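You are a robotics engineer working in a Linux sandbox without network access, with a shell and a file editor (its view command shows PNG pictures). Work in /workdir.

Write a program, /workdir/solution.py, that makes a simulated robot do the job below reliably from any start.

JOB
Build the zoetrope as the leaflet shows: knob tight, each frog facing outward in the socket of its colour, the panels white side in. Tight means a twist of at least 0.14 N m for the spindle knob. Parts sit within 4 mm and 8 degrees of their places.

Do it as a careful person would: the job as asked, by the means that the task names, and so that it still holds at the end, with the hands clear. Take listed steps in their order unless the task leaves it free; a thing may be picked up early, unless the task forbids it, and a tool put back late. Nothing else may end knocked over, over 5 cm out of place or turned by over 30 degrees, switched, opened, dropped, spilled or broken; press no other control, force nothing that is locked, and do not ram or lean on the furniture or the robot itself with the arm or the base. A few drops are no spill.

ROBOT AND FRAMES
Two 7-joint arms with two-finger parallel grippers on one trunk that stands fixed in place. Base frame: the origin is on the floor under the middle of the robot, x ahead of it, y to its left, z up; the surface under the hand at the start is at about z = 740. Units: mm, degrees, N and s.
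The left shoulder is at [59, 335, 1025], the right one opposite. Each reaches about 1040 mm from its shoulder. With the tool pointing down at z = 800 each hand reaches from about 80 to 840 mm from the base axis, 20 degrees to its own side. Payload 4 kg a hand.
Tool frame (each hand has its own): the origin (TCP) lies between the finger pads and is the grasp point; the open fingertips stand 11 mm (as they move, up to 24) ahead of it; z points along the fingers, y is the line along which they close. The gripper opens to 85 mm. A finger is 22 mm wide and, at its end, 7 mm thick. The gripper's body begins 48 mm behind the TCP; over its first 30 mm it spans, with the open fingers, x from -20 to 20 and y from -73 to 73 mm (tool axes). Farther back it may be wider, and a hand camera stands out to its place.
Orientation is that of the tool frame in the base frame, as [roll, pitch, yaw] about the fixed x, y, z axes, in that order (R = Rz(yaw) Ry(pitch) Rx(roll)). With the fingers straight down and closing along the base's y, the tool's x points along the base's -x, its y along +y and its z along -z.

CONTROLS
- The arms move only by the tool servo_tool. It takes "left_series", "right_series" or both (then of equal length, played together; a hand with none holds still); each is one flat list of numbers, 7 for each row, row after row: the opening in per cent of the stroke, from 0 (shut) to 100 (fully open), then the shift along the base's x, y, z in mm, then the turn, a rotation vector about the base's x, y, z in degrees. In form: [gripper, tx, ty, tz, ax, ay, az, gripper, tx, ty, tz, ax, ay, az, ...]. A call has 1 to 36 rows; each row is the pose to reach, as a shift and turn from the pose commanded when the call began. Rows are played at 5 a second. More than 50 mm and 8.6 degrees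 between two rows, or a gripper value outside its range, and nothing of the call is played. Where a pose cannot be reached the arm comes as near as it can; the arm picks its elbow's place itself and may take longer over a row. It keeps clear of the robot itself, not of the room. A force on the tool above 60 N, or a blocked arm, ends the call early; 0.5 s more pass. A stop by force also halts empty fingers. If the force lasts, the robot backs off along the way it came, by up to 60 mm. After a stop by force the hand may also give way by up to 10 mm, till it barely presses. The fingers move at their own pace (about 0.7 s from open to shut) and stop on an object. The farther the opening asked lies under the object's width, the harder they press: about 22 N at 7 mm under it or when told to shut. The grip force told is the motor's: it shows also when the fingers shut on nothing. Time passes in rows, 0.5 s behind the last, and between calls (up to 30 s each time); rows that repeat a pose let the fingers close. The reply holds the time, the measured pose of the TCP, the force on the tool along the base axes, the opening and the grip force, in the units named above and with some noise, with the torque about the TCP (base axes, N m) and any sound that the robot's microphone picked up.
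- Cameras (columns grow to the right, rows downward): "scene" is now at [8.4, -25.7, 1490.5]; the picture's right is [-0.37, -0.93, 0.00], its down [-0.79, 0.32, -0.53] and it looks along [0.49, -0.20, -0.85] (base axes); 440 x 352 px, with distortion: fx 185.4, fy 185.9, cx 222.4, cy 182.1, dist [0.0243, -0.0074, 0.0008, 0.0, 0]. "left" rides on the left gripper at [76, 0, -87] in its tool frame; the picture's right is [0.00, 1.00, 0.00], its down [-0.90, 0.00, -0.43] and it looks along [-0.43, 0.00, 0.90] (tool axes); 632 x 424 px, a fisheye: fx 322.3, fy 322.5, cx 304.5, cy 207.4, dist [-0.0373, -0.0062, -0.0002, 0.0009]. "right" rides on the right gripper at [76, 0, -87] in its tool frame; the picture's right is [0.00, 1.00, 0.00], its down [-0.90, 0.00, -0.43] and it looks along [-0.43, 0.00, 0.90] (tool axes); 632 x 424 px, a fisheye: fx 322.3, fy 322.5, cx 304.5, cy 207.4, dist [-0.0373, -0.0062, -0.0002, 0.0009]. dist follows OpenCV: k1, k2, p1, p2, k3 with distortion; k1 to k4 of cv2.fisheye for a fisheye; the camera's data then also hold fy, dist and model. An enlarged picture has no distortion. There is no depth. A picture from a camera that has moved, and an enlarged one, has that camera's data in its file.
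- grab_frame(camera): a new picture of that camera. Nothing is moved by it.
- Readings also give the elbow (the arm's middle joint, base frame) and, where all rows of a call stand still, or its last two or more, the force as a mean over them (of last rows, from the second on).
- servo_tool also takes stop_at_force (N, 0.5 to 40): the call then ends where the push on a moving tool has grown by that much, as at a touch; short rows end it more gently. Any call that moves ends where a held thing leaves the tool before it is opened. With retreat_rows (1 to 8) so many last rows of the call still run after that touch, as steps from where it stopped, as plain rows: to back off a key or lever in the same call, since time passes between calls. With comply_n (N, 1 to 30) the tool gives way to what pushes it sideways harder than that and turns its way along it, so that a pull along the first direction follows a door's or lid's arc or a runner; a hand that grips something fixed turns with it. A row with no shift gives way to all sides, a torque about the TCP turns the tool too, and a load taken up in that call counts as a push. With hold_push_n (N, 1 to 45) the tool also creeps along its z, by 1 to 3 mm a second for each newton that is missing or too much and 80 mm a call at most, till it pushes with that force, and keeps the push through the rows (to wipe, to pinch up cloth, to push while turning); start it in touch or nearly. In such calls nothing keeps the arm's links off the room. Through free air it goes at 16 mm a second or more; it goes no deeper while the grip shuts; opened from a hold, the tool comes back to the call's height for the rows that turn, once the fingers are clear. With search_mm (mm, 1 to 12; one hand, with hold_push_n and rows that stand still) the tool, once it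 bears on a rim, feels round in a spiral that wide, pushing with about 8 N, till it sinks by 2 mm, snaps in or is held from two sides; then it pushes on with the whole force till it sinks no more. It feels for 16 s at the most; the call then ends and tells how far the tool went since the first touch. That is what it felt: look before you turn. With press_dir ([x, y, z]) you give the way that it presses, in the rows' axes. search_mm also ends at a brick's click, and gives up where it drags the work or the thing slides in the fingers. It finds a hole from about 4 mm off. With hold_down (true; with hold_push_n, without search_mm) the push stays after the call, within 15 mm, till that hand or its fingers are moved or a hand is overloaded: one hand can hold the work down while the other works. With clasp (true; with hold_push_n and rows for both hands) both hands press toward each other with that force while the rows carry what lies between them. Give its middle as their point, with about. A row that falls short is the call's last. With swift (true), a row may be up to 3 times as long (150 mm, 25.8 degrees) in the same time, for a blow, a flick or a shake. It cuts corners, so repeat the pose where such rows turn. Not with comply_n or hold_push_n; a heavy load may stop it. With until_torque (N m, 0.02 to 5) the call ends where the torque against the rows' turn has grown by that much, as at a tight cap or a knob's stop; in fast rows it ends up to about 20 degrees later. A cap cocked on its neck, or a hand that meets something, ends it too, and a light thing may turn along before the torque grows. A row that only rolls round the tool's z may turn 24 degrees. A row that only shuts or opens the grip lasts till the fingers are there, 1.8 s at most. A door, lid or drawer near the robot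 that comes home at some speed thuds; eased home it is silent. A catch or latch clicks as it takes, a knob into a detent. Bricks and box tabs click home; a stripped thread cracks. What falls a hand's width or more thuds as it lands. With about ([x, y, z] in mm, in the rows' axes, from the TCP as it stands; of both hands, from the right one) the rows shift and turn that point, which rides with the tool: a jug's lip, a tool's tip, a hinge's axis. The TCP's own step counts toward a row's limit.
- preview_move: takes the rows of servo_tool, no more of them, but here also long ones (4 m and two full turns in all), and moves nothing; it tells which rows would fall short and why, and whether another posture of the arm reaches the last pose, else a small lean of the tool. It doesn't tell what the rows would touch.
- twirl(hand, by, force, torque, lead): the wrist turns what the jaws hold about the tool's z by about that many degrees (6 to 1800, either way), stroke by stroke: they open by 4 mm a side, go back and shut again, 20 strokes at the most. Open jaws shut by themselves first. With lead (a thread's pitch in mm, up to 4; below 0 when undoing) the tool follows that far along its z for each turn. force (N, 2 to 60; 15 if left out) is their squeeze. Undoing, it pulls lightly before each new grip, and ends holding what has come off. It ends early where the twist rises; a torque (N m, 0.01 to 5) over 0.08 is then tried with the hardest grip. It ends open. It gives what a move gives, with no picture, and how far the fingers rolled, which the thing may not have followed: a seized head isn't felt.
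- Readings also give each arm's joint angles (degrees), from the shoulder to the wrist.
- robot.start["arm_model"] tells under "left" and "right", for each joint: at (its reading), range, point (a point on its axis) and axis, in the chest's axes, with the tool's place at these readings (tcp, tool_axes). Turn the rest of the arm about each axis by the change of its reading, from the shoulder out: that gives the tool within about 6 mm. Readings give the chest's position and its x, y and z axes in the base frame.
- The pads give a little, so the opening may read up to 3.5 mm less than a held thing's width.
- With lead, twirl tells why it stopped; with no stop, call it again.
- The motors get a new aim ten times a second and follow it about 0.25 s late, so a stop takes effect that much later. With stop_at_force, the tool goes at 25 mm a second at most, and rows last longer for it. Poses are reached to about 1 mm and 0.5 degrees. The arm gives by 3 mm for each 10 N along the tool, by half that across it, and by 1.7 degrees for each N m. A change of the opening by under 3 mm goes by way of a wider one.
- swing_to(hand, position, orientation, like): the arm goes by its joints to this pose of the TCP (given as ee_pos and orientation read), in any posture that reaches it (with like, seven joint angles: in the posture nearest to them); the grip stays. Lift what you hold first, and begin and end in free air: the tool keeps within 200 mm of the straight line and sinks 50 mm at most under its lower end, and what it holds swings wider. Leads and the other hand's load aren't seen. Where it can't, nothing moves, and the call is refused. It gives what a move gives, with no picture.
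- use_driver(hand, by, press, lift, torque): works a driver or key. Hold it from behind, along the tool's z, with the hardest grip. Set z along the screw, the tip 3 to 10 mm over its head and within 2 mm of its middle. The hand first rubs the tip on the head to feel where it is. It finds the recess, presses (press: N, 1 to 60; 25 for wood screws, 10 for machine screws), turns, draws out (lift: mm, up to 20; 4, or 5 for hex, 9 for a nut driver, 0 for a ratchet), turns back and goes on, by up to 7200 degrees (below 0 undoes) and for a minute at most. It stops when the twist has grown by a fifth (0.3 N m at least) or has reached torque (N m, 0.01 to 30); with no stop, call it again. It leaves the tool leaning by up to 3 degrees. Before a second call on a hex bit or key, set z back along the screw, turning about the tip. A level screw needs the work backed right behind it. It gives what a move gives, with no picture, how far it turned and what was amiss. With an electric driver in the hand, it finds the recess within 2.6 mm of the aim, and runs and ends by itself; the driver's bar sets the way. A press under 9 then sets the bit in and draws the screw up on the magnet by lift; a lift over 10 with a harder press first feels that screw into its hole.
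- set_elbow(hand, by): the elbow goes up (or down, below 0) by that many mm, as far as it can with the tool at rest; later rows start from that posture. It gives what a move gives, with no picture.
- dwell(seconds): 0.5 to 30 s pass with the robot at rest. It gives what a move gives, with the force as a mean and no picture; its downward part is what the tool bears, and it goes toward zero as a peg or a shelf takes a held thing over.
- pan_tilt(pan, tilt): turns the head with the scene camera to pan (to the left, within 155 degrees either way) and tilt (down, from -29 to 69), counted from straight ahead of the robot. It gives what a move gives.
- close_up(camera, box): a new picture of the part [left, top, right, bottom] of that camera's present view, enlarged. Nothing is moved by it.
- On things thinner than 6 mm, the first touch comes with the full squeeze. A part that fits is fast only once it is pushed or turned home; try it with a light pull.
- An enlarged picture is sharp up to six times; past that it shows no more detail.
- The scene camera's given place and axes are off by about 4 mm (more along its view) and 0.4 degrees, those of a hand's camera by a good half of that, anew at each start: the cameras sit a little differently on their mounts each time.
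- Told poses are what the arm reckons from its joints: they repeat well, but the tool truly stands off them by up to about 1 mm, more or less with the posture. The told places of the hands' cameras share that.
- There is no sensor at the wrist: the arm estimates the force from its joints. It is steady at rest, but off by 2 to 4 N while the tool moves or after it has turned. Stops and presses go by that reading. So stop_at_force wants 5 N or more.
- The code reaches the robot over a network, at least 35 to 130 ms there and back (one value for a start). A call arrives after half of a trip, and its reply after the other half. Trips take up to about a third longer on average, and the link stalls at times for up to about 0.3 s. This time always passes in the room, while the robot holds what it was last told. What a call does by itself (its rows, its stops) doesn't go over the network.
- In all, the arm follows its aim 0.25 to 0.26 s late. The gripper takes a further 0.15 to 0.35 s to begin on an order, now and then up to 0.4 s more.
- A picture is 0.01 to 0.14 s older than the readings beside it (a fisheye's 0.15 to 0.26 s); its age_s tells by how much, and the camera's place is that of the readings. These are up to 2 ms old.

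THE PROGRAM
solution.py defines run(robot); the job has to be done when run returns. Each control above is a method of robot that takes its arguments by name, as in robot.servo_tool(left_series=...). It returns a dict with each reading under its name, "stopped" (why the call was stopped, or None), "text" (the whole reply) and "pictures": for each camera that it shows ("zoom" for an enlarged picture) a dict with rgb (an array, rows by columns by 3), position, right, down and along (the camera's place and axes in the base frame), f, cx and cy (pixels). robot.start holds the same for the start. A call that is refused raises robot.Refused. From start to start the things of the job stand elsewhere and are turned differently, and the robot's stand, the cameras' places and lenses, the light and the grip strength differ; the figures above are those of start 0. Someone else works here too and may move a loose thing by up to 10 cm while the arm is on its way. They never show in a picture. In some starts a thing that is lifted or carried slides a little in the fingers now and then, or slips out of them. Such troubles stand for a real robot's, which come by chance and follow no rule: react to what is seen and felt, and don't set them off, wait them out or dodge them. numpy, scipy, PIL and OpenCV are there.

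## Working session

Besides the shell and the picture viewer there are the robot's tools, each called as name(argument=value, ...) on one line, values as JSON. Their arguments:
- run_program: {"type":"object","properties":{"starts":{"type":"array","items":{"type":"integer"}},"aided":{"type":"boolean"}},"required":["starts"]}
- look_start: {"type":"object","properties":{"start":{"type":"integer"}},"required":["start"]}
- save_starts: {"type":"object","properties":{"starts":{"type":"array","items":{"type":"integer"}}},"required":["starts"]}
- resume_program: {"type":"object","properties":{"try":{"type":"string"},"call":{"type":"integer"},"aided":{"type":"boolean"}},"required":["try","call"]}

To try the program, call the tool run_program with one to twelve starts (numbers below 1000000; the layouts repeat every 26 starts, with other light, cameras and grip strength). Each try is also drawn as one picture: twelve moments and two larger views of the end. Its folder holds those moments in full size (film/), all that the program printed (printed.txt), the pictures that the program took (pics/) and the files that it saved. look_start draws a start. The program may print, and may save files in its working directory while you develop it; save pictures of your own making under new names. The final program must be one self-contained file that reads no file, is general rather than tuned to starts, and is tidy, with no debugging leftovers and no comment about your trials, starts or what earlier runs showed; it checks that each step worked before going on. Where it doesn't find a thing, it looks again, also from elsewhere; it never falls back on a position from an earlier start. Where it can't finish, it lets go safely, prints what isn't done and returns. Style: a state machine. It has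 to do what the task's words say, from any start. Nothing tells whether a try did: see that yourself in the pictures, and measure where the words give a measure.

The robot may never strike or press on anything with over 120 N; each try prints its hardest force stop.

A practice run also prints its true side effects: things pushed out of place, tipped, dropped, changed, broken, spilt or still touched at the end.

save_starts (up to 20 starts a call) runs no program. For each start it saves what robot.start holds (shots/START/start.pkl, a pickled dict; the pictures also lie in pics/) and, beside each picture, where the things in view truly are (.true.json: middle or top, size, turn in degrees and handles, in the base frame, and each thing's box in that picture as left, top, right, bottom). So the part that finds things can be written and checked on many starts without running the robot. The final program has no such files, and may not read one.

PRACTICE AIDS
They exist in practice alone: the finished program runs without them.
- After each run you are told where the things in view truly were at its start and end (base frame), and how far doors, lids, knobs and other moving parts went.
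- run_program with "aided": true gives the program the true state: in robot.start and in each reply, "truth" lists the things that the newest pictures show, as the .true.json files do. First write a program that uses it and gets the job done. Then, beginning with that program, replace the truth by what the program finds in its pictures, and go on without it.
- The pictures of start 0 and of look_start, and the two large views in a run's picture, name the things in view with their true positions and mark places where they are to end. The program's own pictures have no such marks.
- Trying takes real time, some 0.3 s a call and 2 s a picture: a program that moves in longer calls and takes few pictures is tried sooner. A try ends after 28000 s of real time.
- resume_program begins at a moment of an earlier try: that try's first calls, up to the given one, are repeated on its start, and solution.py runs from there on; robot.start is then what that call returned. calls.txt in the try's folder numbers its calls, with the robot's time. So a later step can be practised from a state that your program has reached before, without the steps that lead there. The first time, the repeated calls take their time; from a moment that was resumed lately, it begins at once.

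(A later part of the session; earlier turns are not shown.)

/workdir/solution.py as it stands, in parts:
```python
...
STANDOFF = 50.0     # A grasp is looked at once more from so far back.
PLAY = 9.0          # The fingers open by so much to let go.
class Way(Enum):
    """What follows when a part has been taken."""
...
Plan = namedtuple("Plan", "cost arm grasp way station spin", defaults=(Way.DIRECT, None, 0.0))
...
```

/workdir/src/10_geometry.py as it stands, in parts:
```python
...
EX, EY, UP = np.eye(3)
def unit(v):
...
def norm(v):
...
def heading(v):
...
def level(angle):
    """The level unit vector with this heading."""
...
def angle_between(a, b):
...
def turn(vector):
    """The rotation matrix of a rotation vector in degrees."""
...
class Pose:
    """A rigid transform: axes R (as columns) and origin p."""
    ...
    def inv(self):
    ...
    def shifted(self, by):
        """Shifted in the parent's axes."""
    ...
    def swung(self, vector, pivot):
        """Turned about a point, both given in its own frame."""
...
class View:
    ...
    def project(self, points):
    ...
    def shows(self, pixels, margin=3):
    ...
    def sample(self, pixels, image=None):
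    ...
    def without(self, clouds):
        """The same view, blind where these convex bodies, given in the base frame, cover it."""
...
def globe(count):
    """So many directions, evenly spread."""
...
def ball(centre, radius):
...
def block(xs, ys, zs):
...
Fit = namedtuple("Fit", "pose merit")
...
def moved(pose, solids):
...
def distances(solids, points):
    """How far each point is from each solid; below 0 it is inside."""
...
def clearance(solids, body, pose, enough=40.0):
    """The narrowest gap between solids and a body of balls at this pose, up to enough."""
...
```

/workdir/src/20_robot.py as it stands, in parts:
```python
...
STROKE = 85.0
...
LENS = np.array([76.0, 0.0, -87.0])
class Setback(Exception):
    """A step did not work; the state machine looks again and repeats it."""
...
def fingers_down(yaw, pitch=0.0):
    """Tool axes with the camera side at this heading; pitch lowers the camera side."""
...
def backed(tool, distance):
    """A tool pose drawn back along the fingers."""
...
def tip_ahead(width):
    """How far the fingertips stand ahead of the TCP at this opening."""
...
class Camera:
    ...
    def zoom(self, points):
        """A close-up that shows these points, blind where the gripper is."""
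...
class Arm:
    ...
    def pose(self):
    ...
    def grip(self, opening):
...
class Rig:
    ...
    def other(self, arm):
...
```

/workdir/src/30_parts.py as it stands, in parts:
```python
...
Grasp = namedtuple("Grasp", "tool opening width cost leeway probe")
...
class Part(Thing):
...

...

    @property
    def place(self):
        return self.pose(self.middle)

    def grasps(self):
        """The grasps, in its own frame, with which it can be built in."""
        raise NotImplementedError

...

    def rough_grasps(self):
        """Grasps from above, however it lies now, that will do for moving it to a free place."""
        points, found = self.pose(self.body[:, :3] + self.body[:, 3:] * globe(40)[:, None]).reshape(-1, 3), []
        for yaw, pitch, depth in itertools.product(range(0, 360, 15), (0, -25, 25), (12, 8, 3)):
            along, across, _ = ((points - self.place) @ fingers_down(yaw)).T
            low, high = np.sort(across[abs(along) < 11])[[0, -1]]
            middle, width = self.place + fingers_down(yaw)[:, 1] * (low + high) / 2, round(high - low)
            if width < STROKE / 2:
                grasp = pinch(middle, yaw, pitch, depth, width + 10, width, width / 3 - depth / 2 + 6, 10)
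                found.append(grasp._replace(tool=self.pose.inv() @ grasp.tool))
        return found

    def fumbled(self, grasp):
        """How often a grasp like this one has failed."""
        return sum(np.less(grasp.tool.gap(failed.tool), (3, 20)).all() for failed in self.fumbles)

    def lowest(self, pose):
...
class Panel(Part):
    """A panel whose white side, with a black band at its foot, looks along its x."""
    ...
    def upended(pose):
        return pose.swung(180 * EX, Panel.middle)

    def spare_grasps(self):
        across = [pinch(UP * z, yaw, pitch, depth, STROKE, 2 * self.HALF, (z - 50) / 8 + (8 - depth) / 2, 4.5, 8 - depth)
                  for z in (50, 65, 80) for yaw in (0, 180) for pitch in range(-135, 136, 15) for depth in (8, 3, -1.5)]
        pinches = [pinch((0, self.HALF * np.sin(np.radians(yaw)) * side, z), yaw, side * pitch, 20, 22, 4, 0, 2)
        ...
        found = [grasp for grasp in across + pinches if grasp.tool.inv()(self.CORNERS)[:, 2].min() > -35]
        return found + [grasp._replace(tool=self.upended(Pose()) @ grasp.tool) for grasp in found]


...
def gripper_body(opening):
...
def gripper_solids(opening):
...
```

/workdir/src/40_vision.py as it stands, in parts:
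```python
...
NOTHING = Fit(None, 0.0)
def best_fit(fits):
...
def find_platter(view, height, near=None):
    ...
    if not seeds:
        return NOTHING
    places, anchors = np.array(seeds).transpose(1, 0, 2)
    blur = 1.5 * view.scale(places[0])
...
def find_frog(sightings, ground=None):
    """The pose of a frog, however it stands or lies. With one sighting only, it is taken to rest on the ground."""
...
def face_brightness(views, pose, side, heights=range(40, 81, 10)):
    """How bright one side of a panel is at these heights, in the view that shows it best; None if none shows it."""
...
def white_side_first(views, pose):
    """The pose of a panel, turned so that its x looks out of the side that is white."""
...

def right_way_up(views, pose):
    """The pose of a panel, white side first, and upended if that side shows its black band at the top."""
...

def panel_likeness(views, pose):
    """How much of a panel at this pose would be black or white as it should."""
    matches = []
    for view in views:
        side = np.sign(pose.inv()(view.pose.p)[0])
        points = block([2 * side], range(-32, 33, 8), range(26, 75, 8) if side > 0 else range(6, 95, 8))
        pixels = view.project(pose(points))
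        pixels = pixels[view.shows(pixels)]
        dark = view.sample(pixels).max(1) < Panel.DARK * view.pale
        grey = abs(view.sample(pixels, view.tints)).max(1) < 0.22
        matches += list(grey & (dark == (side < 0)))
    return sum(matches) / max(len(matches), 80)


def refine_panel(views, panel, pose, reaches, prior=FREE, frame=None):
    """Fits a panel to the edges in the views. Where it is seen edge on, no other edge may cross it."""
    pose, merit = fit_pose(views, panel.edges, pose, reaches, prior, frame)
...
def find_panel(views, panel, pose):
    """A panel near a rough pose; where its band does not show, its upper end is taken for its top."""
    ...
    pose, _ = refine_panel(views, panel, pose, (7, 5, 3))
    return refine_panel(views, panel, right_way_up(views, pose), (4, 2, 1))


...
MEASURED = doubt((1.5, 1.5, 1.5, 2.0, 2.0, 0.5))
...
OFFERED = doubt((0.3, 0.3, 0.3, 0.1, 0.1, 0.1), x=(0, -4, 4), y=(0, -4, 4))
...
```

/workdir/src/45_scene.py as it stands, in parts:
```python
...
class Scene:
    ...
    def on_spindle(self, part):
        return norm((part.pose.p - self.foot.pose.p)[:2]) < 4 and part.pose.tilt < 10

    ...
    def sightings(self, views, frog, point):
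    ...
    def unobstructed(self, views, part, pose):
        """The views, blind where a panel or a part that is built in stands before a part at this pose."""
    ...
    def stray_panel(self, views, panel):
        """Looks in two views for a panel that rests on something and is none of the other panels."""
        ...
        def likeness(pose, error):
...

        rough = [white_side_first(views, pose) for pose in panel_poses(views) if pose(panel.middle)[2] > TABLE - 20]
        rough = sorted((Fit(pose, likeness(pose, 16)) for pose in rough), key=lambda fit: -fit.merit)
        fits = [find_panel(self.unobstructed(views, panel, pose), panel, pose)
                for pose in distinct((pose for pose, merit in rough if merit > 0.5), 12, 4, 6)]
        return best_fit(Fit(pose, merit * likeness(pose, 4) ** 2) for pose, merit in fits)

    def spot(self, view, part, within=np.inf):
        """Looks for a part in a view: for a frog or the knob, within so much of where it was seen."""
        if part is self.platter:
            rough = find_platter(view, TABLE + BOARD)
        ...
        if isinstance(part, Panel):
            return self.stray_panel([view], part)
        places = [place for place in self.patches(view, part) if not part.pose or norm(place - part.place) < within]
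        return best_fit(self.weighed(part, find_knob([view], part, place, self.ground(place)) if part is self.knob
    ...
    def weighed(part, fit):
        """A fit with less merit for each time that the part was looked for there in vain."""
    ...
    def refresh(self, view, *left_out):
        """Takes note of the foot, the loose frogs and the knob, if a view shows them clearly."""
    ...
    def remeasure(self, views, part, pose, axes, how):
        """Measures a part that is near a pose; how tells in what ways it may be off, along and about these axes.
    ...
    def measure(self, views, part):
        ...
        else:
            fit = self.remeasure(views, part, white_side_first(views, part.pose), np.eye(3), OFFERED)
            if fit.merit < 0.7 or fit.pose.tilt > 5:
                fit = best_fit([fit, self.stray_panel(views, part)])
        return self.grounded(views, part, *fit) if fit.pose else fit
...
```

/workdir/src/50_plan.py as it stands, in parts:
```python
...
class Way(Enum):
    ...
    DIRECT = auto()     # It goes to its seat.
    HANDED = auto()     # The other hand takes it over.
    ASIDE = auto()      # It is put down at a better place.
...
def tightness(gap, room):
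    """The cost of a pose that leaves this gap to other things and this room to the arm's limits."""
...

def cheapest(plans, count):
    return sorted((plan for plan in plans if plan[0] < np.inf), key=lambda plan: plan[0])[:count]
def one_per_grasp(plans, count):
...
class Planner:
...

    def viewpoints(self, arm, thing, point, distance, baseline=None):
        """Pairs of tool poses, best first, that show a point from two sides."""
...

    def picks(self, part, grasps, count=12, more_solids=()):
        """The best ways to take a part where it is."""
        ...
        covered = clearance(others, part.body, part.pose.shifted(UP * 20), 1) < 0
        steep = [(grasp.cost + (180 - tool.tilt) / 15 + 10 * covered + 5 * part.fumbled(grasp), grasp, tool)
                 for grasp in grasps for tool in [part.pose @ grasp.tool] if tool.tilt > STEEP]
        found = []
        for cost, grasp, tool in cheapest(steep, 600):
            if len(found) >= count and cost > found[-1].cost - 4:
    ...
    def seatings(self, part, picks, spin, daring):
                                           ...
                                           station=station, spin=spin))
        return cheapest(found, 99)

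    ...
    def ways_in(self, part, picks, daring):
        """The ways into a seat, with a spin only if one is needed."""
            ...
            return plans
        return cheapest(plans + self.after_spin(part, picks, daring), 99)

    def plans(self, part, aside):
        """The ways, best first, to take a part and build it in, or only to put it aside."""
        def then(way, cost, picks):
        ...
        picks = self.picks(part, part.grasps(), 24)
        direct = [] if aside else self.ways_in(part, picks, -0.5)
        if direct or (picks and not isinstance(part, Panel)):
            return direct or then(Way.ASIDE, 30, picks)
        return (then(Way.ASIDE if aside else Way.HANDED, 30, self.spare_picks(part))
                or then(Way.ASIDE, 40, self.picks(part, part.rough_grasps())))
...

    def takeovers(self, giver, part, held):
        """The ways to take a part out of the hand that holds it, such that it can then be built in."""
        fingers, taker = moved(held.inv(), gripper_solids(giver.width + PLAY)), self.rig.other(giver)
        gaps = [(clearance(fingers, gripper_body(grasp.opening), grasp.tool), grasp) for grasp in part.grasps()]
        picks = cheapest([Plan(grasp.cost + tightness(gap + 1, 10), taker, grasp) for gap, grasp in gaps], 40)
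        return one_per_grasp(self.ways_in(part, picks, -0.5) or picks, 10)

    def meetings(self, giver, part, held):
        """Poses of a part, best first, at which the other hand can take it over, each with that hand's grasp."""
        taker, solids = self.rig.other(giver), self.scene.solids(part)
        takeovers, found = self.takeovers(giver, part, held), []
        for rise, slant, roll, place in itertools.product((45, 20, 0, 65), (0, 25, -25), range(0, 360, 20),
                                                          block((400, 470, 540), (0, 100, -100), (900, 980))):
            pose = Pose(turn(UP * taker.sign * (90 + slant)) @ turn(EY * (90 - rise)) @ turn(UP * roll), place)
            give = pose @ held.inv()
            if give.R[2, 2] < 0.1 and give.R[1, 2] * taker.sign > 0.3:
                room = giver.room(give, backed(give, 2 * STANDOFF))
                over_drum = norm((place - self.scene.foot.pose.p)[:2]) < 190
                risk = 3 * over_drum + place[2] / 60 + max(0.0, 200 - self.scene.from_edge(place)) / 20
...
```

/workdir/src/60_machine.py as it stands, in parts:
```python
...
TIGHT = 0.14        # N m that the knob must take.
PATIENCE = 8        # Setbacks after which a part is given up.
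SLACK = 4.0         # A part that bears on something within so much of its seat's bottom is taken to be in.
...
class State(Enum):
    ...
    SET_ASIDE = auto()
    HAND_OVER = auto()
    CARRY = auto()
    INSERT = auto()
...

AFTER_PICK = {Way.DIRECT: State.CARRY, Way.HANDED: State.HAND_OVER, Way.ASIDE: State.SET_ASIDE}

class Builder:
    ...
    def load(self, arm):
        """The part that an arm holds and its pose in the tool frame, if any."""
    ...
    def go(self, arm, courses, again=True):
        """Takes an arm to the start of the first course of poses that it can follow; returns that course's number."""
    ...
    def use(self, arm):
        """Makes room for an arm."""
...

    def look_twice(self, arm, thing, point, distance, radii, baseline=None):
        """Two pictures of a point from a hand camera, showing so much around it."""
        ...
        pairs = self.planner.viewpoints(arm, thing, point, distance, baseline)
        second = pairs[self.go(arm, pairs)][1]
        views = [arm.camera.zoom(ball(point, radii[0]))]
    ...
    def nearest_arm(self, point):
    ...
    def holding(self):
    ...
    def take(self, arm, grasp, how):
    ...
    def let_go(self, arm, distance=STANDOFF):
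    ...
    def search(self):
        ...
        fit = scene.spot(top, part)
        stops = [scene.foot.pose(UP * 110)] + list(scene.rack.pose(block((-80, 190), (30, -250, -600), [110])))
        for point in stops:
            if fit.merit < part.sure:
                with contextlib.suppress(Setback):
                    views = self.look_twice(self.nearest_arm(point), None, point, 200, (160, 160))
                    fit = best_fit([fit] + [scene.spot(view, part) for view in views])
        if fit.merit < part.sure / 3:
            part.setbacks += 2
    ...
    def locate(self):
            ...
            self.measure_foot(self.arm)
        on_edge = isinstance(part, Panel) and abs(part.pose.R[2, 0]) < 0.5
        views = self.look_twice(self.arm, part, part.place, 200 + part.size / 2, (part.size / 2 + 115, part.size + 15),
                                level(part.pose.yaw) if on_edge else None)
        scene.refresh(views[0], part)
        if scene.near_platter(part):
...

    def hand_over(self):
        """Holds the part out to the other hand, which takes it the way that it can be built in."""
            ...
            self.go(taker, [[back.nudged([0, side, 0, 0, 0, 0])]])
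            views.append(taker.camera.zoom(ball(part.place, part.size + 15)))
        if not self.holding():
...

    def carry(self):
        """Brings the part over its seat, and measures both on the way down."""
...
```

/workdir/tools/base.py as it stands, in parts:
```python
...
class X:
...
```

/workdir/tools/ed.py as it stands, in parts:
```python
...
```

```bash
cd /workdir/tools && cat > /tmp/e.py <<'E'
from ed import *
between('40','''def panel_likeness''','''def refine_panel''','''def panel_likeness(views, pose):
    """How much of a panel at this pose would be black or white as it should; less if little of its face shows."""
    right = shown = 0.0
    for view in views:
        facing = unit(pose.inv()(view.pose.p) - Panel.middle)[0]
        points = block([2 * np.sign(facing)], range(-32, 33, 8), range(5, 95, 8))
        pixels = view.project(pose(points))
        weights = view.shows(pixels) * min(1.0, abs(facing) / 0.5) / len(points)
        pale = view.sample(pixels).max(1) > Panel.DARK * view.pale
        grey = abs(view.sample(pixels, view.tints)).max(1) < 0.22
        right += weights @ (grey & (pale == ((facing > 0) & (points[:, 2] > Panel.BAND))))
        shown += weights.sum()
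    return right / max(shown, 0.7)


''')
sub('40','''    return refine_panel(views, panel, right_way_up(views, pose), (4, 2, 1))
''','''    pose = max(pose, pose.swung(180 * EX, panel.WHITE[:, 0].mean(0)), key=lambda pose: panel_likeness(views, pose))
    return refine_panel(views, panel, pose, (4, 2, 1))
''')
sub('45','rough = [white_side_first(views, pose) for pose','rough = [right_way_up(views, pose) for pose')
E
PYTHONPATH=$PYTHONPATH:. python3 /tmp/e.py
(python3 p10.py 59 61 65 > /tmp/o1 2>&1 &  python3 p10.py 69 77 > /tmp/o2 2>&1; wait); cat /tmp/o1 /tmp/o2 | sed 's/np.float64//g;s/[()]//g'; cat rerun.py
```

```text
59, 99, 0 LOC 1 0.00 None [99. 99. 99.] 3.3s
59, 120, 0 LOC 1 0.15 [391. 213. 803.] [-15.  35.  28.] 1.0s
59, 138, 0 LOC 1 0.00 None [99. 99. 99.] 0.3s
59, 146, 0 LOC 1 0.00 None [99. 99. 99.] 0.5s
59, 167, 0 LOC 1 0.10 [ 371. -125.  821.] [  10. -111.   72.] 4.2s
59, 177, 0 LOC 2 0.60 [407.  33. 755.] [ 1. -1. -0.] 7.5s
59, 193, 0 LOC 2 0.10 [ 405. -189.  798.] [  44. -175.   49.] 9.0s
59, 200, 0 LOC 2 0.63 [359. -16. 750.] [-2. -2.  1.] 5.4s
59, 206, 0 LOC 2 0.08 [ 563. -140.  788.] [ 157. -174.   33.] 3.6s
59, 216, 0 INS 1 0.43 [ 537. -193.  778.] [ 176. -179.   29.] 11.4s
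59, 218, 0 LOC 2 0.56 [457. -17. 834.] [-1. -0.  6.] 11.1s
59, 220, 0 LOC 0 0.37 [ 610. -138.  815.] [ 204. -172.   60.] 19.0s
61, 172, 0 LOC 2 0.00 None [99. 99. 99.] 0.6s
61, 209, 0 LOC 1 0.27 [348.   6. 769.] [ 27. -18.  20.] 3.4s
good [0.6, 0.63, 0.85, 0.89, 0.89, 0.96, 0.97, 0.99, 1.0]
false [0.21, 0.22, 0.22, 0.23, 0.23, 0.26, 0.27, 0.29, 0.3, 0.32, 0.33, 0.34, 0.37, 0.43, 0.56]
time 4.311782002449036 21.430766105651855
69, 246, 0 LOC 0 0.87 [ 514. -236.  748.] [13. -8. -1.] 7.4s
69, 248, 0 LOC 1 0.43 [ 534. -246.  756.] [ 33. -18.   7.] 7.7s
77, 137, 0 LOC 1 0.43 [404. 443. 845.] [21. 75. 76.] 5.3s
77, 252, 0 LOC 0 0.59 [527.  10. 839.] [ 2.  0. 11.] 7.6s
good [0.75, 0.82, 0.82, 0.83, 0.84, 0.85, 0.85, 0.86, 0.87, 0.88, 0.89, 0.91, 0.92, 0.92, 0.93, 0.93, 0.96, 0.98, 0.98, 0.99, 0.99, 1.0, 1.0]
false [0.22, 0.24, 0.24, 0.25, 0.28, 0.32, 0.43, 0.43, 0.59, 0.87]
time 5.07857101613825 11.135566234588623
"""rerun.py RUN STARTS(comma) STATES(comma) PARTREGEX : replays states offline and prints old and new merits"""
from replay import *
from replay import _pp
import re,lib,io
from multiprocessing import Pool
run=int(sys.argv[1])
def one(start):
    R=Rep(run,start);out=[];old=re.split(r'(?m)^== ',open(R.dir+'/trace.txt').read())[1:]
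    for k,(name,n,sn) in enumerate(R.snaps[:-1]):
        if name in sys.argv[3].split(',') and re.search(sys.argv[4],sn['part'] or ''):
            lib._LOG=io.StringIO();b,r=R.step(k);t=lib._LOG.getvalue();f=lambda t:' '.join(re.findall(r'refit m(\S+)',t))
            nx=R.snaps[k+1][2]['things'].get(sn['part'])
            out.append('%d/%d %s %s | %s -> %s'%(start,k,name[:4],(sn['part'] or '').replace(' frog',''),f(old[k]),f(t) if not os.environ.get('D') else ' '.join(re.findall(r'refit (.*) tip',t)))+(' | m%.2f -> %.2f %s'%(nx[1].get('merit',0),b.part.merit,_pp(b.part.pose)) if name=='LOCATE' else ''))
    return out
for o in Pool(2).imap(one,map(int,sys.argv[2].split(','))): print('\n'.join(o))
```

```bash
cd /workdir/tools && cat > /tmp/e.py <<'E'
from ed import *
between('40','''def right_way_up''','''def panel_likeness''','''def band_contrast(views, pose):
    """How much brighter a panel's white side is at its top than at its foot; 1 if they do not both show."""
    foot, top = (face_brightness(views, pose, 1, np.add(middle, (-3, 0, 3))) for middle in (9, 91))
    return 1.0 if None in (foot, top) else (top + 0.05) / (foot + 0.05)


def right_way_up(views, pose):
    """The pose of a panel, white side first, and upended if that side shows its black band at the top."""
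    pose = white_side_first(views, pose)
    return Panel.upended(pose) if band_contrast(views, pose) < 0.7 else pose


''')
sub('45','''        fits = [find_panel(self.unobstructed(views, panel, pose), panel, pose)
                for pose in distinct((pose for pose, merit in rough if merit > 0.5), 12, 4, 6)]
''','''        starts = distinct(filter(None, [panel.pose] + [pose for pose, merit in rough if merit > 0.5]), 12, 4, 6)
        fits = [find_panel(self.unobstructed(views, panel, pose), panel, pose) for pose in starts]
''')
sub('45','''        return best_fit(Fit(pose, merit * likeness(pose, 4) ** 2) for pose, merit in fits)
''','''        return best_fit(self.weighed(panel, Fit(pose, merit * likeness(pose, 4) ** 2)) for pose, merit in fits)
''')
sub('45','''        """Looks for a part in a view: for a frog or the knob, within so much of where it was seen."""
''','''        """Looks in one view for the platter, or for a frog or the knob within so much of where it was seen."""
''')
sub('45','''            return self.stray_panel([view], part)
''','''            return NOTHING
''')
sub('45','''            fit = self.remeasure(views, part, white_side_first(views, part.pose), np.eye(3), OFFERED)
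            if fit.merit < 0.7 or fit.pose.tilt > 5:
''','''            start = white_side_first(views, part.pose)
            fit = self.remeasure(views, part, start, np.eye(3), OFFERED) if part.stands else NOTHING
            if fit.merit < 0.7:
''')
sub('30','''    def grasps(self):
        """The grasps, in its own frame''','''    @property
    def stands(self):
        return self.pose.tilt < 10

    def grasps(self):
        """The grasps, in its own frame''')
sub('45','''        return norm((part.pose.p - self.foot.pose.p)[:2]) < 4 and part.pose.tilt < 10''','''        return norm((part.pose.p - self.foot.pose.p)[:2]) < 4 and part.stands''')
between('50','''    def viewpoints''','''    def picks''','''    def viewpoints(self, arm, thing, point, distance):
        """Pairs of tool poses, best first, that show a point of a thing from two sides.

        A panel is looked at from both its sides if it stands, else face on.
        """
        solids, screens, found = self.scene.solids(), self.scene.solids(thing), []
        face = thing.pose.R[:, 0] if isinstance(thing, Panel) else np.zeros(3)
        on_edge = isinstance(thing, Panel) and thing.stands
        for yaw, (pitch, aside), farther in itertools.product(
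                arm.pose.yaw + np.arange(0, 360, 30), ((0, 0), (0, 14), (-15, 0), (-30, 10)), (0, 50)):
            axes = fingers_down(yaw, pitch)
            look = axes @ turn(-EY * aside) @ UP
            middle = Pose(axes, point - axes @ LENS - (distance + farther) * look)
            pair = [middle.shifted(side * (level(heading(face)) if on_edge else axes[:, 1])) for side in (-42, 42)]
            room = arm.room(*pair)
            if room > 0:
                gap = min(clearance(solids, gripper_body(STROKE), pose) for pose in pair)
                sight = np.concatenate([np.linspace(point, pose(LENS), 14)[2:] for pose in pair])
                hidden = max(0.0, 22 - distances(screens, sight).min()) - 16 * abs(face @ look) * (not on_edge)
                cost = arm.pose.gap(middle)[1] / 40 + (aside - 2 * pitch + farther / 2) / 10 + hidden / 2
                found.append((tightness(gap - 16, room) + cost, sorted(pair, key=lambda pose: arm.pose.gap(pose)[0])))
        return [pair for _, pair in cheapest(found, 12)]

''')
sub('50','''        direct = [] if aside else self.ways_in(part, picks, -0.5)
        if direct or (picks and not isinstance(part, Panel)):
            return direct or then(Way.ASIDE, 30, picks)
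''','''        if picks and isinstance(part, Panel) and not part.stands:
            return then(Way.HANDED, 30, picks)
        direct = [] if aside else self.ways_in(part, picks, -0.5)
        if direct or (picks and not isinstance(part, Panel)):
            return direct or then(Way.ASIDE, 30, picks)
''')
sub('50','''    HANDED = auto()     # The other hand takes it over.''','''    HANDED = auto()     # The other hand looks at it and, if need be, takes it over.''')
between('50','''    def takeovers''','''    def meetings''','''    def takeovers(self, giver, part, held):
        """The ways to take a part out of the hand that holds it, such that it can then be built in.

        A panel whose top is not free is taken by its foot, to be handed back.
        """
        fingers, taker = moved(held.inv(), gripper_solids(giver.width + PLAY)), self.rig.other(giver)

        def free(grasps, way):
            gaps = [clearance(fingers, gripper_body(grasp.opening), grasp.tool) for grasp in grasps]
            return cheapest([Plan(grasp.cost + tightness(gap + 1, 10), taker, grasp, way)
                             for gap, grasp in zip(gaps, grasps)], 40)

        picks = free(part.grasps(), Way.ASIDE if part is self.scene.knob else Way.DIRECT)
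        if not picks and isinstance(part, Panel):
            return free(part.from_other_end(part.grasps()), Way.HANDED)
        return one_per_grasp(self.ways_in(part, picks, -0.5) or picks, 10)

''')
sub('30','''        return found + [grasp._replace(tool=self.upended(Pose()) @ grasp.tool) for grasp in found]
''','''        return found + self.from_other_end(found)
''')
sub('30','''        return pose.swung(180 * EX, Panel.middle)
''','''        return pose.swung(180 * EX, Panel.middle)

    def from_other_end(self, grasps):
        return [grasp._replace(tool=self.upended(Pose()) @ grasp.tool) for grasp in grasps]
''')
between('60','''    def look_twice''','''        second = pairs''','''    def look_twice(self, arm, thing, point, distance, radii):
        """Two pictures of a point from a hand camera, showing so much around it."""
        self.use(arm)
        pairs = self.planner.viewpoints(arm, thing, point, distance)
''')
between('60','''        on_edge = isinstance(part, Panel)''','''        scene.refresh(views[0], part)''','''        views = self.look_twice(self.arm, part, part.place, 200 + part.size / 2, (part.size / 2 + 115, part.size + 15))
''')
sub('60','''            if fit.merit < part.sure:
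                with contextlib.suppress(Setback):
                    views = self.look_twice(self.nearest_arm(point), None, point, 200, (160, 160))
                    fit = best_fit([fit] + [scene.spot(view, part) for view in views])
''','''            if fit.merit < 0.7:
                with contextlib.suppress(Setback):
                    views = self.look_twice(self.nearest_arm(point), None, point, 200, (160, 160))
                    fits = [scene.stray_panel(views, part)] if isinstance(part, Panel) else []
                    fit = best_fit([fit] + fits + [scene.spot(view, part) for view in views])
''')
sub('60','''        stops = [scene.foot.pose(UP * 110)] + list(scene.rack.pose(block((-80, 190), (30, -250, -600), [110])))
''','''        stops = [scene.foot.pose(UP * 110), *scene.rack.pose(block((-60, 160), (-230, -20, -600), [110]))]
''')
between('60','''    def hand_over(self):''','''    def carry(self):''','''    def offer(self):
        """Holds the part out to the other hand, which looks how it is held."""
        giver, part = self.arm, self.part
        taker = self.rig.other(giver)
        self.use(giver)
        meetings = self.planner.meetings(giver, part, self.held)
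        _, grasp = meetings[self.go(giver, [[pose @ self.held.inv()] for pose, _ in meetings])]
        part.pose = giver.pose @ self.held
        back = backed(part.pose @ grasp.tool, 2 * STANDOFF)
        taker.opening, views = grasp.opening, []
        for side in (-0.7, 0.7):
            if not self.holding():
                raise Setback(f"the {part.name} is no longer in the hand")
            self.go(taker, [[back.shifted(back.R[:, 1] * side * max(50.0, part.size))]])
            views.append(taker.camera.zoom(ball(part.place, part.size + 15)).without(giver.clouds))
        pose, merit = fit = self.scene.remeasure(views, part, part.pose, taker.pose.R, OFFERED)
        if isinstance(part, Frog) and merit < 0.85:
            pose, merit = best_fit([fit, find_frog(self.scene.sightings(views, part, part.place))])
        if isinstance(part, Panel):
            pose = right_way_up(views, pose)
        if merit < 0.75 * part.sure or isinstance(part, Panel) and band_contrast(views, pose) < 1.4:
            raise Setback(f"the {part.name} was not made out in the hand")
        part.pose, self.held = pose, giver.pose.inv() @ pose
        if any(np.less(grasp.tool.gap(self.held.inv()), (8, 12)).all() for grasp in part.grasps()):
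            self.plans = [self.plans[0]._replace(way=Way.DIRECT)]
            return State.CARRY
        return State.TAKE_OVER

    def take_over(self):
        """The other hand takes the part that is held out to it."""
        giver, part = self.arm, self.part
        taker = self.rig.other(giver)
        options = [(plan, part.pose @ plan.grasp.tool) for plan in self.planner.takeovers(giver, part, self.held)]
        options = [(plan, tool) for plan, tool in options
                   if taker.room(tool) > 0 and angle_between(tool.R[:, 2], taker.pose.R[:, 2]) < 70]
        plan, _ = options[self.go(taker, [[backed(tool, STANDOFF), tool] for _, tool in options])]
        taker.grip(plan.grasp.opening)
        self.held = self.take(taker, plan.grasp, MEASURED)
        self.arm, self.plans = taker, [plan]
        self.let_go(giver, 2 * STANDOFF)
        return AFTER_PICK[plan.way]

''')
sub('60','''    HAND_OVER = auto()
''','''    OFFER = auto()
    TAKE_OVER = auto()
''')
sub('60','Way.HANDED: State.HAND_OVER','Way.HANDED: State.OFFER')
sub('60','PATIENCE = 8  ','PATIENCE = 12 ')
E
PYTHONPATH=$PYTHONPATH:. python3 /tmp/e.py; grep -n "hand_over\|HAND_OVER" ../src/* *.py *.sh; cat debug.py
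```

```text
k8.py:14:        if sn['part']=='knob' and (name in('PICK','HAND_OVER') or name=='CARRY' and k!=37):
p5.py:9:        if name in('SEARCH','LOCATE','PICK','HAND_OVER') and sn['part'] in lost:
slides.py:15:        if x[0]=='close_up' and r.get('truth') and st[1] in('PICK','CARRY','SET_ASIDE','HAND_OVER') and st[2]['part']!='knob':

# ---- development-only tracing, left out of the final build
import time as _time, pickle as _pickle, os as _os, traceback as _tb, builtins as _bi
np.set_printoptions(precision=1,suppress=True,linewidth=200)
_LOG=None;MISREADINGS=()
def _log(*a):
    if _LOG: _bi.print(*a,file=_LOG,flush=True)
    else: _bi.print(*a)
def print(*a): _log('!!',*a)
def _pp(p): return 'None' if p is None else '[%.1f %.1f %.1f] y%.1f t%.1f'%(*p.p,p.yaw,p.tilt)
class _Trace:
    def __init__(s,robot):
        s._r=robot;s.start=dict(robot.start);s.Refused=robot.Refused;s.n=0;s.t0=_time.time();s.rec=[];s.t=0
        if 'arm_model' not in s.start: s.start['arm_model']=_ARM
        s.start.setdefault('pictures',{});s.start.pop('truth',None)
        s.rec.append(('start',{},s.strip(s.start)))
    def strip(s,r): return {**r,'pictures':{c:{k:v for k,v in p.items() if k!='rgb'} for c,p in r.get('pictures',{}).items()}}
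    def __getattr__(s,name):
        f=getattr(s._r,name)
        def g(**k):
            s.n+=1
            try: r=f(**k)
            except s.Refused as e:
                s.rec.append((name,k,str(e)));_log(f"  #{s.n} {name} REFUSED {e}");raise
            x=s.strip(r)
            if name not in('close_up','grab_frame'): x.pop('truth',None)
            s.rec.append((name,k,x));r.pop('truth',None);s.t=r.get('time',s.t)
            if name in('close_up','grab_frame'): _log(f"  #{s.n} pic {k.get('camera')}");return r
            if name=='dwell': return r
            if name=='preview_move':
                if 'short' in r['text']: _log(f"  #{s.n} preview {r['text'][:200]}")
                return r
            h=k.get('hand') or ('left' if 'left_series' in k else 'right')
            ex={a:(b[:90] if isinstance(b,str) else b) for a,b in r.items() if not a.startswith(('left_','right_','chest','head','stopped in')) and 'joints allow' not in a and a not in('text','truth','pictures','time') and b is not None}
            op={a:b for a,b in k.items() if not a.endswith('series') and a not in('hand','position','like','orientation','press_dir')}
            _log(f"  #{s.n} t{r['time']} {name[:5]} {h[0]} {r[h+'_ee_pos']} {r[h+'_orientation']} F{r[h+'_contact_force']} T{r[h+'_torque'][2]} w{r[h+'_grip_width']} q{[int(v) for v in r[h+'_joint angles']]} {op or ''} {ex or ''}".replace(', ',','))
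            return r
        return g
def _spy(name):
    f=globals()[name]
    def g(*a,**k):
        r=f(*a,**k)
        if name=='refit':
            pose,fr=a[1:3];axes=fr.R;_log('    refit m%.2f d%s r%s'%(r.merit,((r.pose@pose.inv())(fr.p)-fr.p)@axes,turn_vector(r.pose.R@pose.R.T)@axes),'tip',(r.pose.p-pose.p)@axes)
        else: _log('    %s m%.2f %s'%(name,r.merit,_pp(r.pose)))
        return r
    globals()[name]=g
for _n in('refit','mount_error'): _spy(_n)
def _P(p): return None if p is None else (p.R.tolist(),p.p.tolist())
def _U(p): return None if p is None else Pose(*p)
def _snap(b):
    plain=lambda o:{k:(v.item() if isinstance(v,np.generic) else v) for k,v in vars(o).items() if isinstance(v,(int,float,bool,np.generic,type(None))) and k not in('pose','part','held')}
    return dict(things={t.name:(_P(t.pose),plain(t)) for t in b.scene.things},me=plain(b),part=b.part and b.part.name,arm=b.arm.side,held=_P(b.held),
      plans=[(float(p.cost),p.arm.side,(_P(p.grasp.tool),)+tuple(float(v) for v in p.grasp[1:]),p.station,float(p.spin),p.way.name) for p in b.plans[:12]],
      cams={c.name:_P(c.error) for c in [b.rig.head]+[a.camera for a in b.arms]},open={a.side:float(a.opening) for a in b.arms},
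      casts={c.name:c.cast.tolist() for c in [b.rig.head]+[a.camera for a in b.arms]},racked={p.name:_P(p.rack_pose) for p in b.scene.panels})
def _restore(b,s):
    for t in b.scene.things:
        p,d=s['things'][t.name];t.pose=_U(p);vars(t).update(d)
        if t.name==s['part']: b.part=t
    vars(b).update(s['me']);b.arm=b.rig.arms[s['arm']];b.held=_U(s['held'])
    b.plans=[Plan(c,b.rig.arms[a],Grasp(_U(g[0]),*(g[1:]+(4.5,)*(len(g)==4)+(0.,))[:5]),Way[d] if isinstance(d,str) else Way.DIRECT,st,sp) for c,a,g,st,sp,d in s['plans']]
    for c in [b.rig.head]+[a.camera for a in b.arms]: c.error=_U(s['cams'][c.name])
    for a in b.arms: a.opening=s['open'][a.side]
    for c in [b.rig.head]+[a.camera for a in b.arms]: c.cast=np.array(s.get('casts',{}).get(c.name,(1.11,1,.87)))
    for p,sl in zip(b.scene.panels,Rack.SLOTS): p.rack_pose=b.scene.rack.pose and b.scene.rack.pose@sl
class _Builder(Builder):
    snaps=[];events=[];stop=None
    def step(b,state):
        tr=b.rig.robot;b.snaps.append((state.name,tr.n,_snap(b)))
        _log(f"== {len(b.snaps)-1} {state.name} {b.part.name if b.part else ''} {b.arm.side} t{tr.t} w{_time.time()-tr.t0:.0f}",_pp(b.part.pose)+' m%.2f'%b.part.merit if b.part else '',
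             'c%.1f st%s spin%s'%(b.plans[0].cost,b.plans[0].station,b.plans[0].spin) if b.plans and state.name in('PICK','SPIN','INSERT') else '')
        if b.stop and b.stop(state): return State.DONE
        try: n=super().step(state)
        except Exception: _log(_tb.format_exc());b.events.append('CRASH '+state.name);return State.DONE
        if n is State.RECOVER: b.events.append(state.name[:4].lower()+':'+(b.part.name.replace(' frog','').replace('anel ','') if b.part else ''))
        if tr.t>_TMAX: b.events.append('TIMEOUT');return State.DONE
        return n
    def look_at_platter(b,arm):
        o=b.scene.platter.pose;super().look_at_platter(arm);n=b.scene.platter.pose;_log('    platter',_pp(n),'d',n.p-o.p,'%.1f'%wrap(n.yaw-o.yaw))
    def measure_foot(b,arm):
        super().measure_foot(arm);_log('    foot',_pp(b.scene.foot.pose))
    def twist(b,arm):
        r=super().twist(arm);_log('    twist %.2f grip %s'%(r,max(x[2].get(arm.side+'_finger_force',0) for x in b.rig.robot.rec[-30:] if isinstance(x[2],dict))));return r
_TMAX=2400;_RESUME=None;_STOP=None
def run(robot):
    global _LOG
    _LOG=open('trace.txt','w');tr=_Trace(robot);b=_Builder(tr)
    if _STOP: b.stop=lambda st:_STOP(b,st)
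    try:
        if _RESUME:
            _restore(b,_RESUME[2]);st=State[_RESUME[0]]
            while st is not State.DONE: st=b.step(st)
        else: b.run()
    finally: _pickle.dump(dict(rec=tr.rec,snaps=b.snaps,events=b.events),open('rec.pkl','wb'))
    _bi.print(sum(p.fitted for p in b.scene.parts),'fitted',' '.join(b.events)[:300])
_ARM={'left': {'at': [-7.93, 28.61, -38.62, 84.0, 18.15, 73.77, 147.64], 'range': [[-175.0, 175.0], [-126.0, 126.0], [-175.0, 175.0], [2.0, 145.0], [-175.0, 175.0], [-117.0, 117.0], [-175.0, 175.0]], 'point': [[60.0, 330.0, -128.4], [59.3, 335.3, 0.0], [158.2, 355.5, 184.7], [255.2, 364.0, 371.3], [421.4, 251.5, 314.8], [507.2, 196.9, 285.1], [507.0, 196.9, 117.6]], 'axis': [[0.0, 0.0, -1.0], [-0.138, 0.9904, 0.0], [0.4743, 0.0661, 0.8779], [0.4349, 0.8494, -0.2989], [0.8108, -0.5138, -0.2804], [0.5353, 0.8447, 0.0001], [-0.0007, 0.0006, -1.0]], 'slides': [False, False, False, False, False, False, False], 'tcp': [506.9, 197.0, -24.4], 'tool_axes': [[-1.0, 0.0, 0.0007], [0.0, 1.0, 0.0006], [-0.0007, 0.0006, -1.0]]}, 'right': {'at': [-25.84, 32.58, -65.46, 83.33, 29.63, 82.77, 140.15], 'range': [[-175.0, 175.0], [-126.0, 126.0], [-175.0, 175.0], [2.0, 145.0], [-175.0, 175.0], [-117.0, 117.0], [-175.0, 175.0]], 'point': [[60.0, -330.0, -128.4], [57.7, -334.8, 0.0], [156.9, -390.0, 177.3], [255.6, -434.8, 357.7], [411.3, -298.1, 334.9], [492.1, -230.7, 321.7], [492.2, -230.5, 154.2]], 'axis': [[0.0, 0.0, 1.0], [0.4358, 0.9, 0.0], [-0.4847, 0.2347, -0.8426], [-0.5088, 0.7079, 0.4899], [-0.7629, -0.6344, 0.1243], [-0.6395, 0.7688, -0.0009], [-0.0018, -0.0004, 1.0]], 'slides': [False, False, False, False, False, False, False], 'tcp': [492.5, -230.5, 12.2], 'tool_axes': [[-1.0, 0.0017, -0.0018], [0.0017, 1.0, 0.0004], [0.0018, 0.0004, -1.0]]}}
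```

```bash
cd /workdir/tools && cat > /tmp/e.py <<'E'
from ed import *
sub('60','''part.size + 15)).without(giver.clouds))''','''part.size + 15)))''')
between('30','''    def rough_grasps''','''    def fumbled''','''    def rough_grasps(self):
        """Grasps from above, however it lies now, that will do for moving it to a free place."""
        points, found = self.pose(self.body[:, :3] + self.body[:, 3:] * globe(80)[:, None]).reshape(-1, 3), []
        for yaw, pitch, roll in itertools.product(range(0, 360, 15), (0, -15, 15, -30, 30), (0, -12, 12)):
            frame = Pose(fingers_down(yaw, pitch) @ turn(EX * roll), self.place)
            along, across, down = frame.inv()(points).T
            for shift, depth in itertools.product((0, -7, 7), (10, 6, 3, 0)):
                low, high = np.sort(across[(abs(along - shift) < 11) & (down < depth)])[[0, -1]]
                width = round(high - low)
                tool = self.pose.inv() @ frame @ Pose(p=(shift, (low + high) / 2, depth - tip_ahead(min(width, 50))))
                cost = (width + abs(shift) + abs(low + high)) / 3 + abs(roll) / 6 - depth
                found += [Grasp(tool, width + play, width, cost + 10 - play / 2, 10, 0.0)
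                          for play in (12, 6) if width < 50]
        return found

''')
sub('30','''for z in (50, 65, 80) for yaw in (0, 180)''','''for z in (50, 65, 80, 93) for yaw in (0, 180)''')
sub('50','''cheapest(steep, 600):''','''cheapest(steep, len(steep)):''')
sub('50','''        steep = [(grasp.cost + (180 - tool.tilt) / 15''','''        solids = solids[distances(solids, part.place[None])[:, 0] < 450]
        steep = [(grasp.cost + (180 - tool.tilt) / 15''') if 0 else 0
E
PYTHONPATH=$PYTHONPATH:. python3 /tmp/e.py
cat > p11.py <<'E'
from p9 import *
bad=pickle.load(open('/tmp/bad.pkl','rb'))
for i,b,p,where in cases(*sys.argv[1:]):
    if i in bad:
        t=time.time();pl=b.planner.plans(p,False);pen=clearance(b.scene.solids(p),p.body,p.pose)
        print(i,p.name[:7],where,'t%.0f z%.0f r%.0f pen%.0f'%(p.pose.tilt,p.place[2],norm((p.place-b.scene.foot.pose.p)[:2]),pen),'%.0fs'%(time.time()-t),pl and '%s c%.0f w%d'%(pl[0].way.name,pl[0].cost,pl[0].grasp.width))
E
(python3 p11.py o > /tmp/o1 2>&1 &  python3 p11.py panel > /tmp/o2 2>&1; wait); cat /tmp/o1 /tmp/o2
```

```text
2 knob drum t78 z794 r93 pen-2 4s ASIDE c56 w27
64 orange  table t126 z772 r392 pen-1 6s []
70 red fro table t82 z755 r440 pen-0 4s ASIDE c57 w44
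77 yellow  table t90 z755 r154 pen-0 4s ASIDE c59 w30
134 orange  table t94 z753 r124 pen-1 4s ASIDE c69 w37
155 blue fr drum t120 z794 r84 pen0 7s ASIDE c79 w38
268 teal fr table t102 z756 r131 pen-0 4s ASIDE c67 w44
273 yellow  drum t93 z793 r29 pen-0 6s []
275 yellow  drum t70 z800 r91 pen-1 2s ASIDE c66 w29
308 knob table t58 z755 r106 pen1 6s []
309 knob table t90 z754 r116 pen-0 5s ASIDE c71 w28
315 red fro drum t64 z794 r82 pen-1 2s ASIDE c59 w35
320 blue fr table t86 z779 r469 pen-1 3s []
324 orange  drum t100 z793 r88 pen-1 6s ASIDE c74 w31
371 red fro drum t82 z793 r86 pen-0 3s ASIDE c59 w29
389 blue fr drum t69 z803 r90 pen-0 4s ASIDE c69 w41
395 green f drum t88 z796 r87 pen-1 7s ASIDE c73 w31
439 red fro drum t56 z797 r90 pen-0 5s ASIDE c69 w28
455 green f drum t93 z791 r38 pen-1 5s ASIDE c75 w32
465 teal fr drum t108 z793 r87 pen-1 1s HANDED c49 w8
500 red fro drum t62 z795 r85 pen-0 3s ASIDE c60 w39
517 yellow  table t86 z778 r373 pen-1 4s []
520 blue fr table t108 z755 r138 pen-0 1s HANDED c46 w8
530 teal fr drum t102 z793 r96 pen-0 6s ASIDE c66 w26
32 panel 2 drum t90 z776 r124 pen-1 5s []
46 panel 5 table t85 z750 r177 pen-3 1s []
48 panel 6 table t90 z770 r153 pen-2 2s ASIDE c68 w48
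50 panel 6 table t90 z773 r390 pen-0 1s ASIDE c86 w48
51 panel 6 table t85 z752 r170 pen-3 0s HANDED c48 w76
97 panel 2 table t83 z772 r142 pen-1 3s []
105 panel 4 table t84 z751 r174 pen-3 1s []
108 panel 5 table t90 z761 r169 pen-1 1s ASIDE c69 w47
109 panel 5 table t90 z742 r165 pen-3 1s []
114 panel 6 table t90 z742 r185 pen-3 1s []
115 panel 6 table t90 z789 r399 pen-2 2s ASIDE c85 w42
117 panel 7 table t90 z766 r148 pen-0 2s []
161 panel 3 table t90 z769 r159 pen-0 1s ASIDE c61 w44
164 panel 4 table t90 z777 r133 pen-1 4s ASIDE c91 w46
166 panel 4 table t90 z776 r131 pen-1 4s []
179 panel 7 table t90 z770 r141 pen-3 2s []
180 panel 8 table t32 z783 r174 pen-2 2s []
216 panel 1 table t90 z772 r136 pen-1 3s []
222 panel 2 table t90 z775 r131 pen-2 3s []
223 panel 2 table t90 z742 r163 pen-3 0s []
229 panel 4 table t90 z776 r138 pen-0 4s ASIDE c86 w48
236 panel 6 table t90 z742 r167 pen-3 0s []
284 panel 4 table t90 z764 r329 pen-2 0s ASIDE c72 w48
292 panel 6 table t90 z742 r149 pen-3 1s []
294 panel 6 table t90 z777 r134 pen-1 4s ASIDE c90 w49
302 panel 7 table t90 z763 r147 pen-2 1s []
342 panel 3 table t90 z762 r151 pen-2 1s []
344 panel 4 table t90 z761 r152 pen-1 1s []
348 panel 5 table t90 z774 r138 pen-3 4s []
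351 panel 5 table t88 z749 r173 pen-3 1s []
417 panel 6 drum t29 z785 r125 pen-2 0s HANDED c60 w76
420 panel 7 table t87 z764 r316 pen-2 0s HANDED c47 w76
421 panel 7 table t90 z770 r138 pen-3 3s []
478 panel 4 table t90 z742 r158 pen-3 1s []
482 panel 5 table t90 z784 r326 pen-0 0s ASIDE c60 w29
483 panel 5 table t87 z754 r185 pen-2 1s []
495 panel 3 table t88 z751 r236 pen-3 1s []
539 panel 2 table t90 z742 r174 pen-3 1s []
547 panel 4 table t90 z772 r138 pen-1 3s []
```

```bash
cd /workdir/tools && cat > /tmp/e.py <<'E'
from ed import *
sub('30','cost + 10 - play / 2, 10, 0.0)','cost + 10 - play / 2, max(10, width - 20), 0.0)')
sub('30','''        return found + self.from_other_end(found)
''','''        return found + self.from_other_end(found)

    def rough_grasps(self):
        return []
''')
sub('50','''cheapest(steep, len(steep)):''','''cheapest(steep):''')
sub('50','def cheapest(plans, count):','def cheapest(plans, count=None):')
sub('50','return cheapest(found, 99)','return cheapest(found)')
sub('50','daring), 99)','daring))')
E
PYTHONPATH=$PYTHONPATH:. python3 /tmp/e.py; ls ../runs | grep '02[12]_' | tr '\n' ' '; time python3 rerun.py 22 10,16,4,20 LOCATE,RELEASE,INSPECT 'panel|^$' > /tmp/o1 2>&1; python3 - <<'E'
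import re,numpy as np,collections
D=collections.defaultdict(list)
for l in open('/tmp/o1'):
    try: h,m=l.split('|')[:2];a,b=[list(map(float,x.split())) for x in m.split('->')]
    except Exception: print(l[:150]);continue
    if len(a)==len(b): D[h.split()[1]]+=list(zip(a,b))
    else: print(l.strip()[:260])
for k,v in D.items(): v=np.array(v);print(k,len(v),v.mean(0),np.percentile(v,[0,5,25],axis=0).T)
E
```

```text
021_start1 021_start16 021_start18 021_start23 021_start24 021_start4 021_start5 022_start1 022_start10 022_start12 022_start16 022_start18 022_start20 022_start23 022_start24 022_start4 022_start5 10/92 INSP  | 0.95 0.91 0.97 0.95 0.94 0.97 0.99 0.93 -> 0.91 0.94 0.87 0.94 0.94 0.97 0.97 0.97 0.93
10/99 RELE panel 1 | 0.52 -> 0.89 0.71
10/106 RELE panel 2 | 0.88 -> 0.93 0.73
10/113 RELE panel 3 | 0.89 -> 0.92 0.81
10/120 RELE panel 4 | 0.87 -> 0.89 0.77
10/127 RELE panel 5 | 0.86 -> 0.89 0.75
10/134 RELE panel 6 | 0.92 -> 0.87 0.81
10/141 RELE panel 7 | 0.92 -> 0.93 0.74
10/148 RELE panel 8 | 0.87 -> 0.91 0.72
10/150 INSP  | 0.92 0.91 0.99 0.97 1.00 1.03 1.01 0.96 0.73 0.62 0.69 0.77 0.74 0.71 0.84 0.72 -> 0.75 0.37 0.75 0.89 0.85 0.93 0.92 0.96 1.03 1.00 0.90 0.73 0.79 0.66 0.79 0.85 0.58 0.67 0.74 0.72
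16/106 INSP  | 0.85 0.96 0.95 0.96 0.98 1.04 0.91 -> 0.61 0.62 0.61 0.77 0.77 0.86 0.89 0.91 0.89 0.92 0.86
16/113 RELE panel 2 | 0.49 -> 0.90 0.69
16/120 RELE panel 3 | 0.85 -> 0.88 0.78
16/127 RELE panel 4 | 0.85 -> 0.94 0.85
16/134 RELE panel 5 | 0.86 -> 0.93 0.85
16/141 RELE panel 6 | 0.86 -> 0.91 0.87
16/148 RELE panel 1 | 0.86 -> 0.84 0.82
16/155 RELE panel 7 | 0.84 -> 0.87 0.88
16/162 RELE panel 8 | 0.86 -> 0.88 0.89
16/164 INSP  | 0.96 1.00 1.00 0.96 1.03 1.07 0.99 0.64 0.70 0.72 0.70 0.62 0.69 0.66 0.76 -> 0.75 0.88 0.93 0.96 0.92 0.98 1.06 0.98 0.66 0.69 0.81 0.85 0.68 0.60 0.74 0.71
4/93 INSP  | 1.01 0.93 0.98 0.97 0.94 1.01 0.98 -> 0.91 1.00 0.92 0.98 0.95 0.92 1.04 0.98
4/100 RELE panel 1 | 0.48 -> 0.88 0.88
4/107 RELE panel 2 | 0.86 -> 0.89 0.87
4/114 RELE panel 3 | 0.83 -> 0.83 0.94
4/121 RELE panel 4 | 0.87 -> 0.86 0.98
4/128 RELE panel 5 | 0.78 -> 0.87 0.89
4/135 RELE panel 6 | 0.90 -> 0.82 0.95
4/142 RELE panel 7 | 0.88 -> 0.82 1.00
4/151 RELE panel 8 | 0.79 -> 0.85 0.94
4/153 INSP  | 1.08 1.02 1.01 1.01 0.97 1.07 1.01 0.71 0.56 0.60 0.71 0.62 0.61 0.74 0.72 -> 0.69 0.38 0.71 1.04 0.98 0.96 0.97 0.95 1.08 1.02 0.85 0.85 0.81 0.75 0.87 0.83 0.91 0.78
20/91 INSP  | 0.95 0.90 0.91 0.87 0.95 1.01 0.98 0.96 -> 0.85 0.94 0.84 0.84 0.83 0.91 1.02 0.96 0.91
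20/98 RELE panel 1 | 0.90 -> 0.92 0.82
20/105 RELE panel 2 | 0.52 -> 0.90 0.82
20/112 RELE panel 4 | 0.95 -> 0.87 0.67
20/119 RELE panel 5 | 0.71 -> 0.89 0.71
20/127 RELE panel 6 | 0.94 -> 0.86 0.77
20/134 RELE panel 7 | 0.51 -> 0.85 0.66
20/136 LOCA panel 5 | 0.97 -> 0.84 0.89 | m0.94 -> 0.94 [385.8 -208.7 778.9] y66.1 t0.6
20/143 RELE panel 3 | 0.66 -> 0.84 0.75
20/169 INSP  | 1.03 0.95 0.97 0.90 0.96 1.02 0.98 0.99 0.78 0.79 0.56 0.82 0.73 0.66 0.59 -> 0.69 0.32 0.68 1.02 0.89 0.90 0.85 0.91 0.97 0.89 0.93 0.87 0.72 0.75 0.69 0.66 0.60 0.66 0.77
LOCA 33 [0.89151515 0.91878788] [[0.83 0.83 0.86]
 [0.85 0.86 0.89]]
real	1m8.467s
user	2m0.900s
sys	0m0.711s
```

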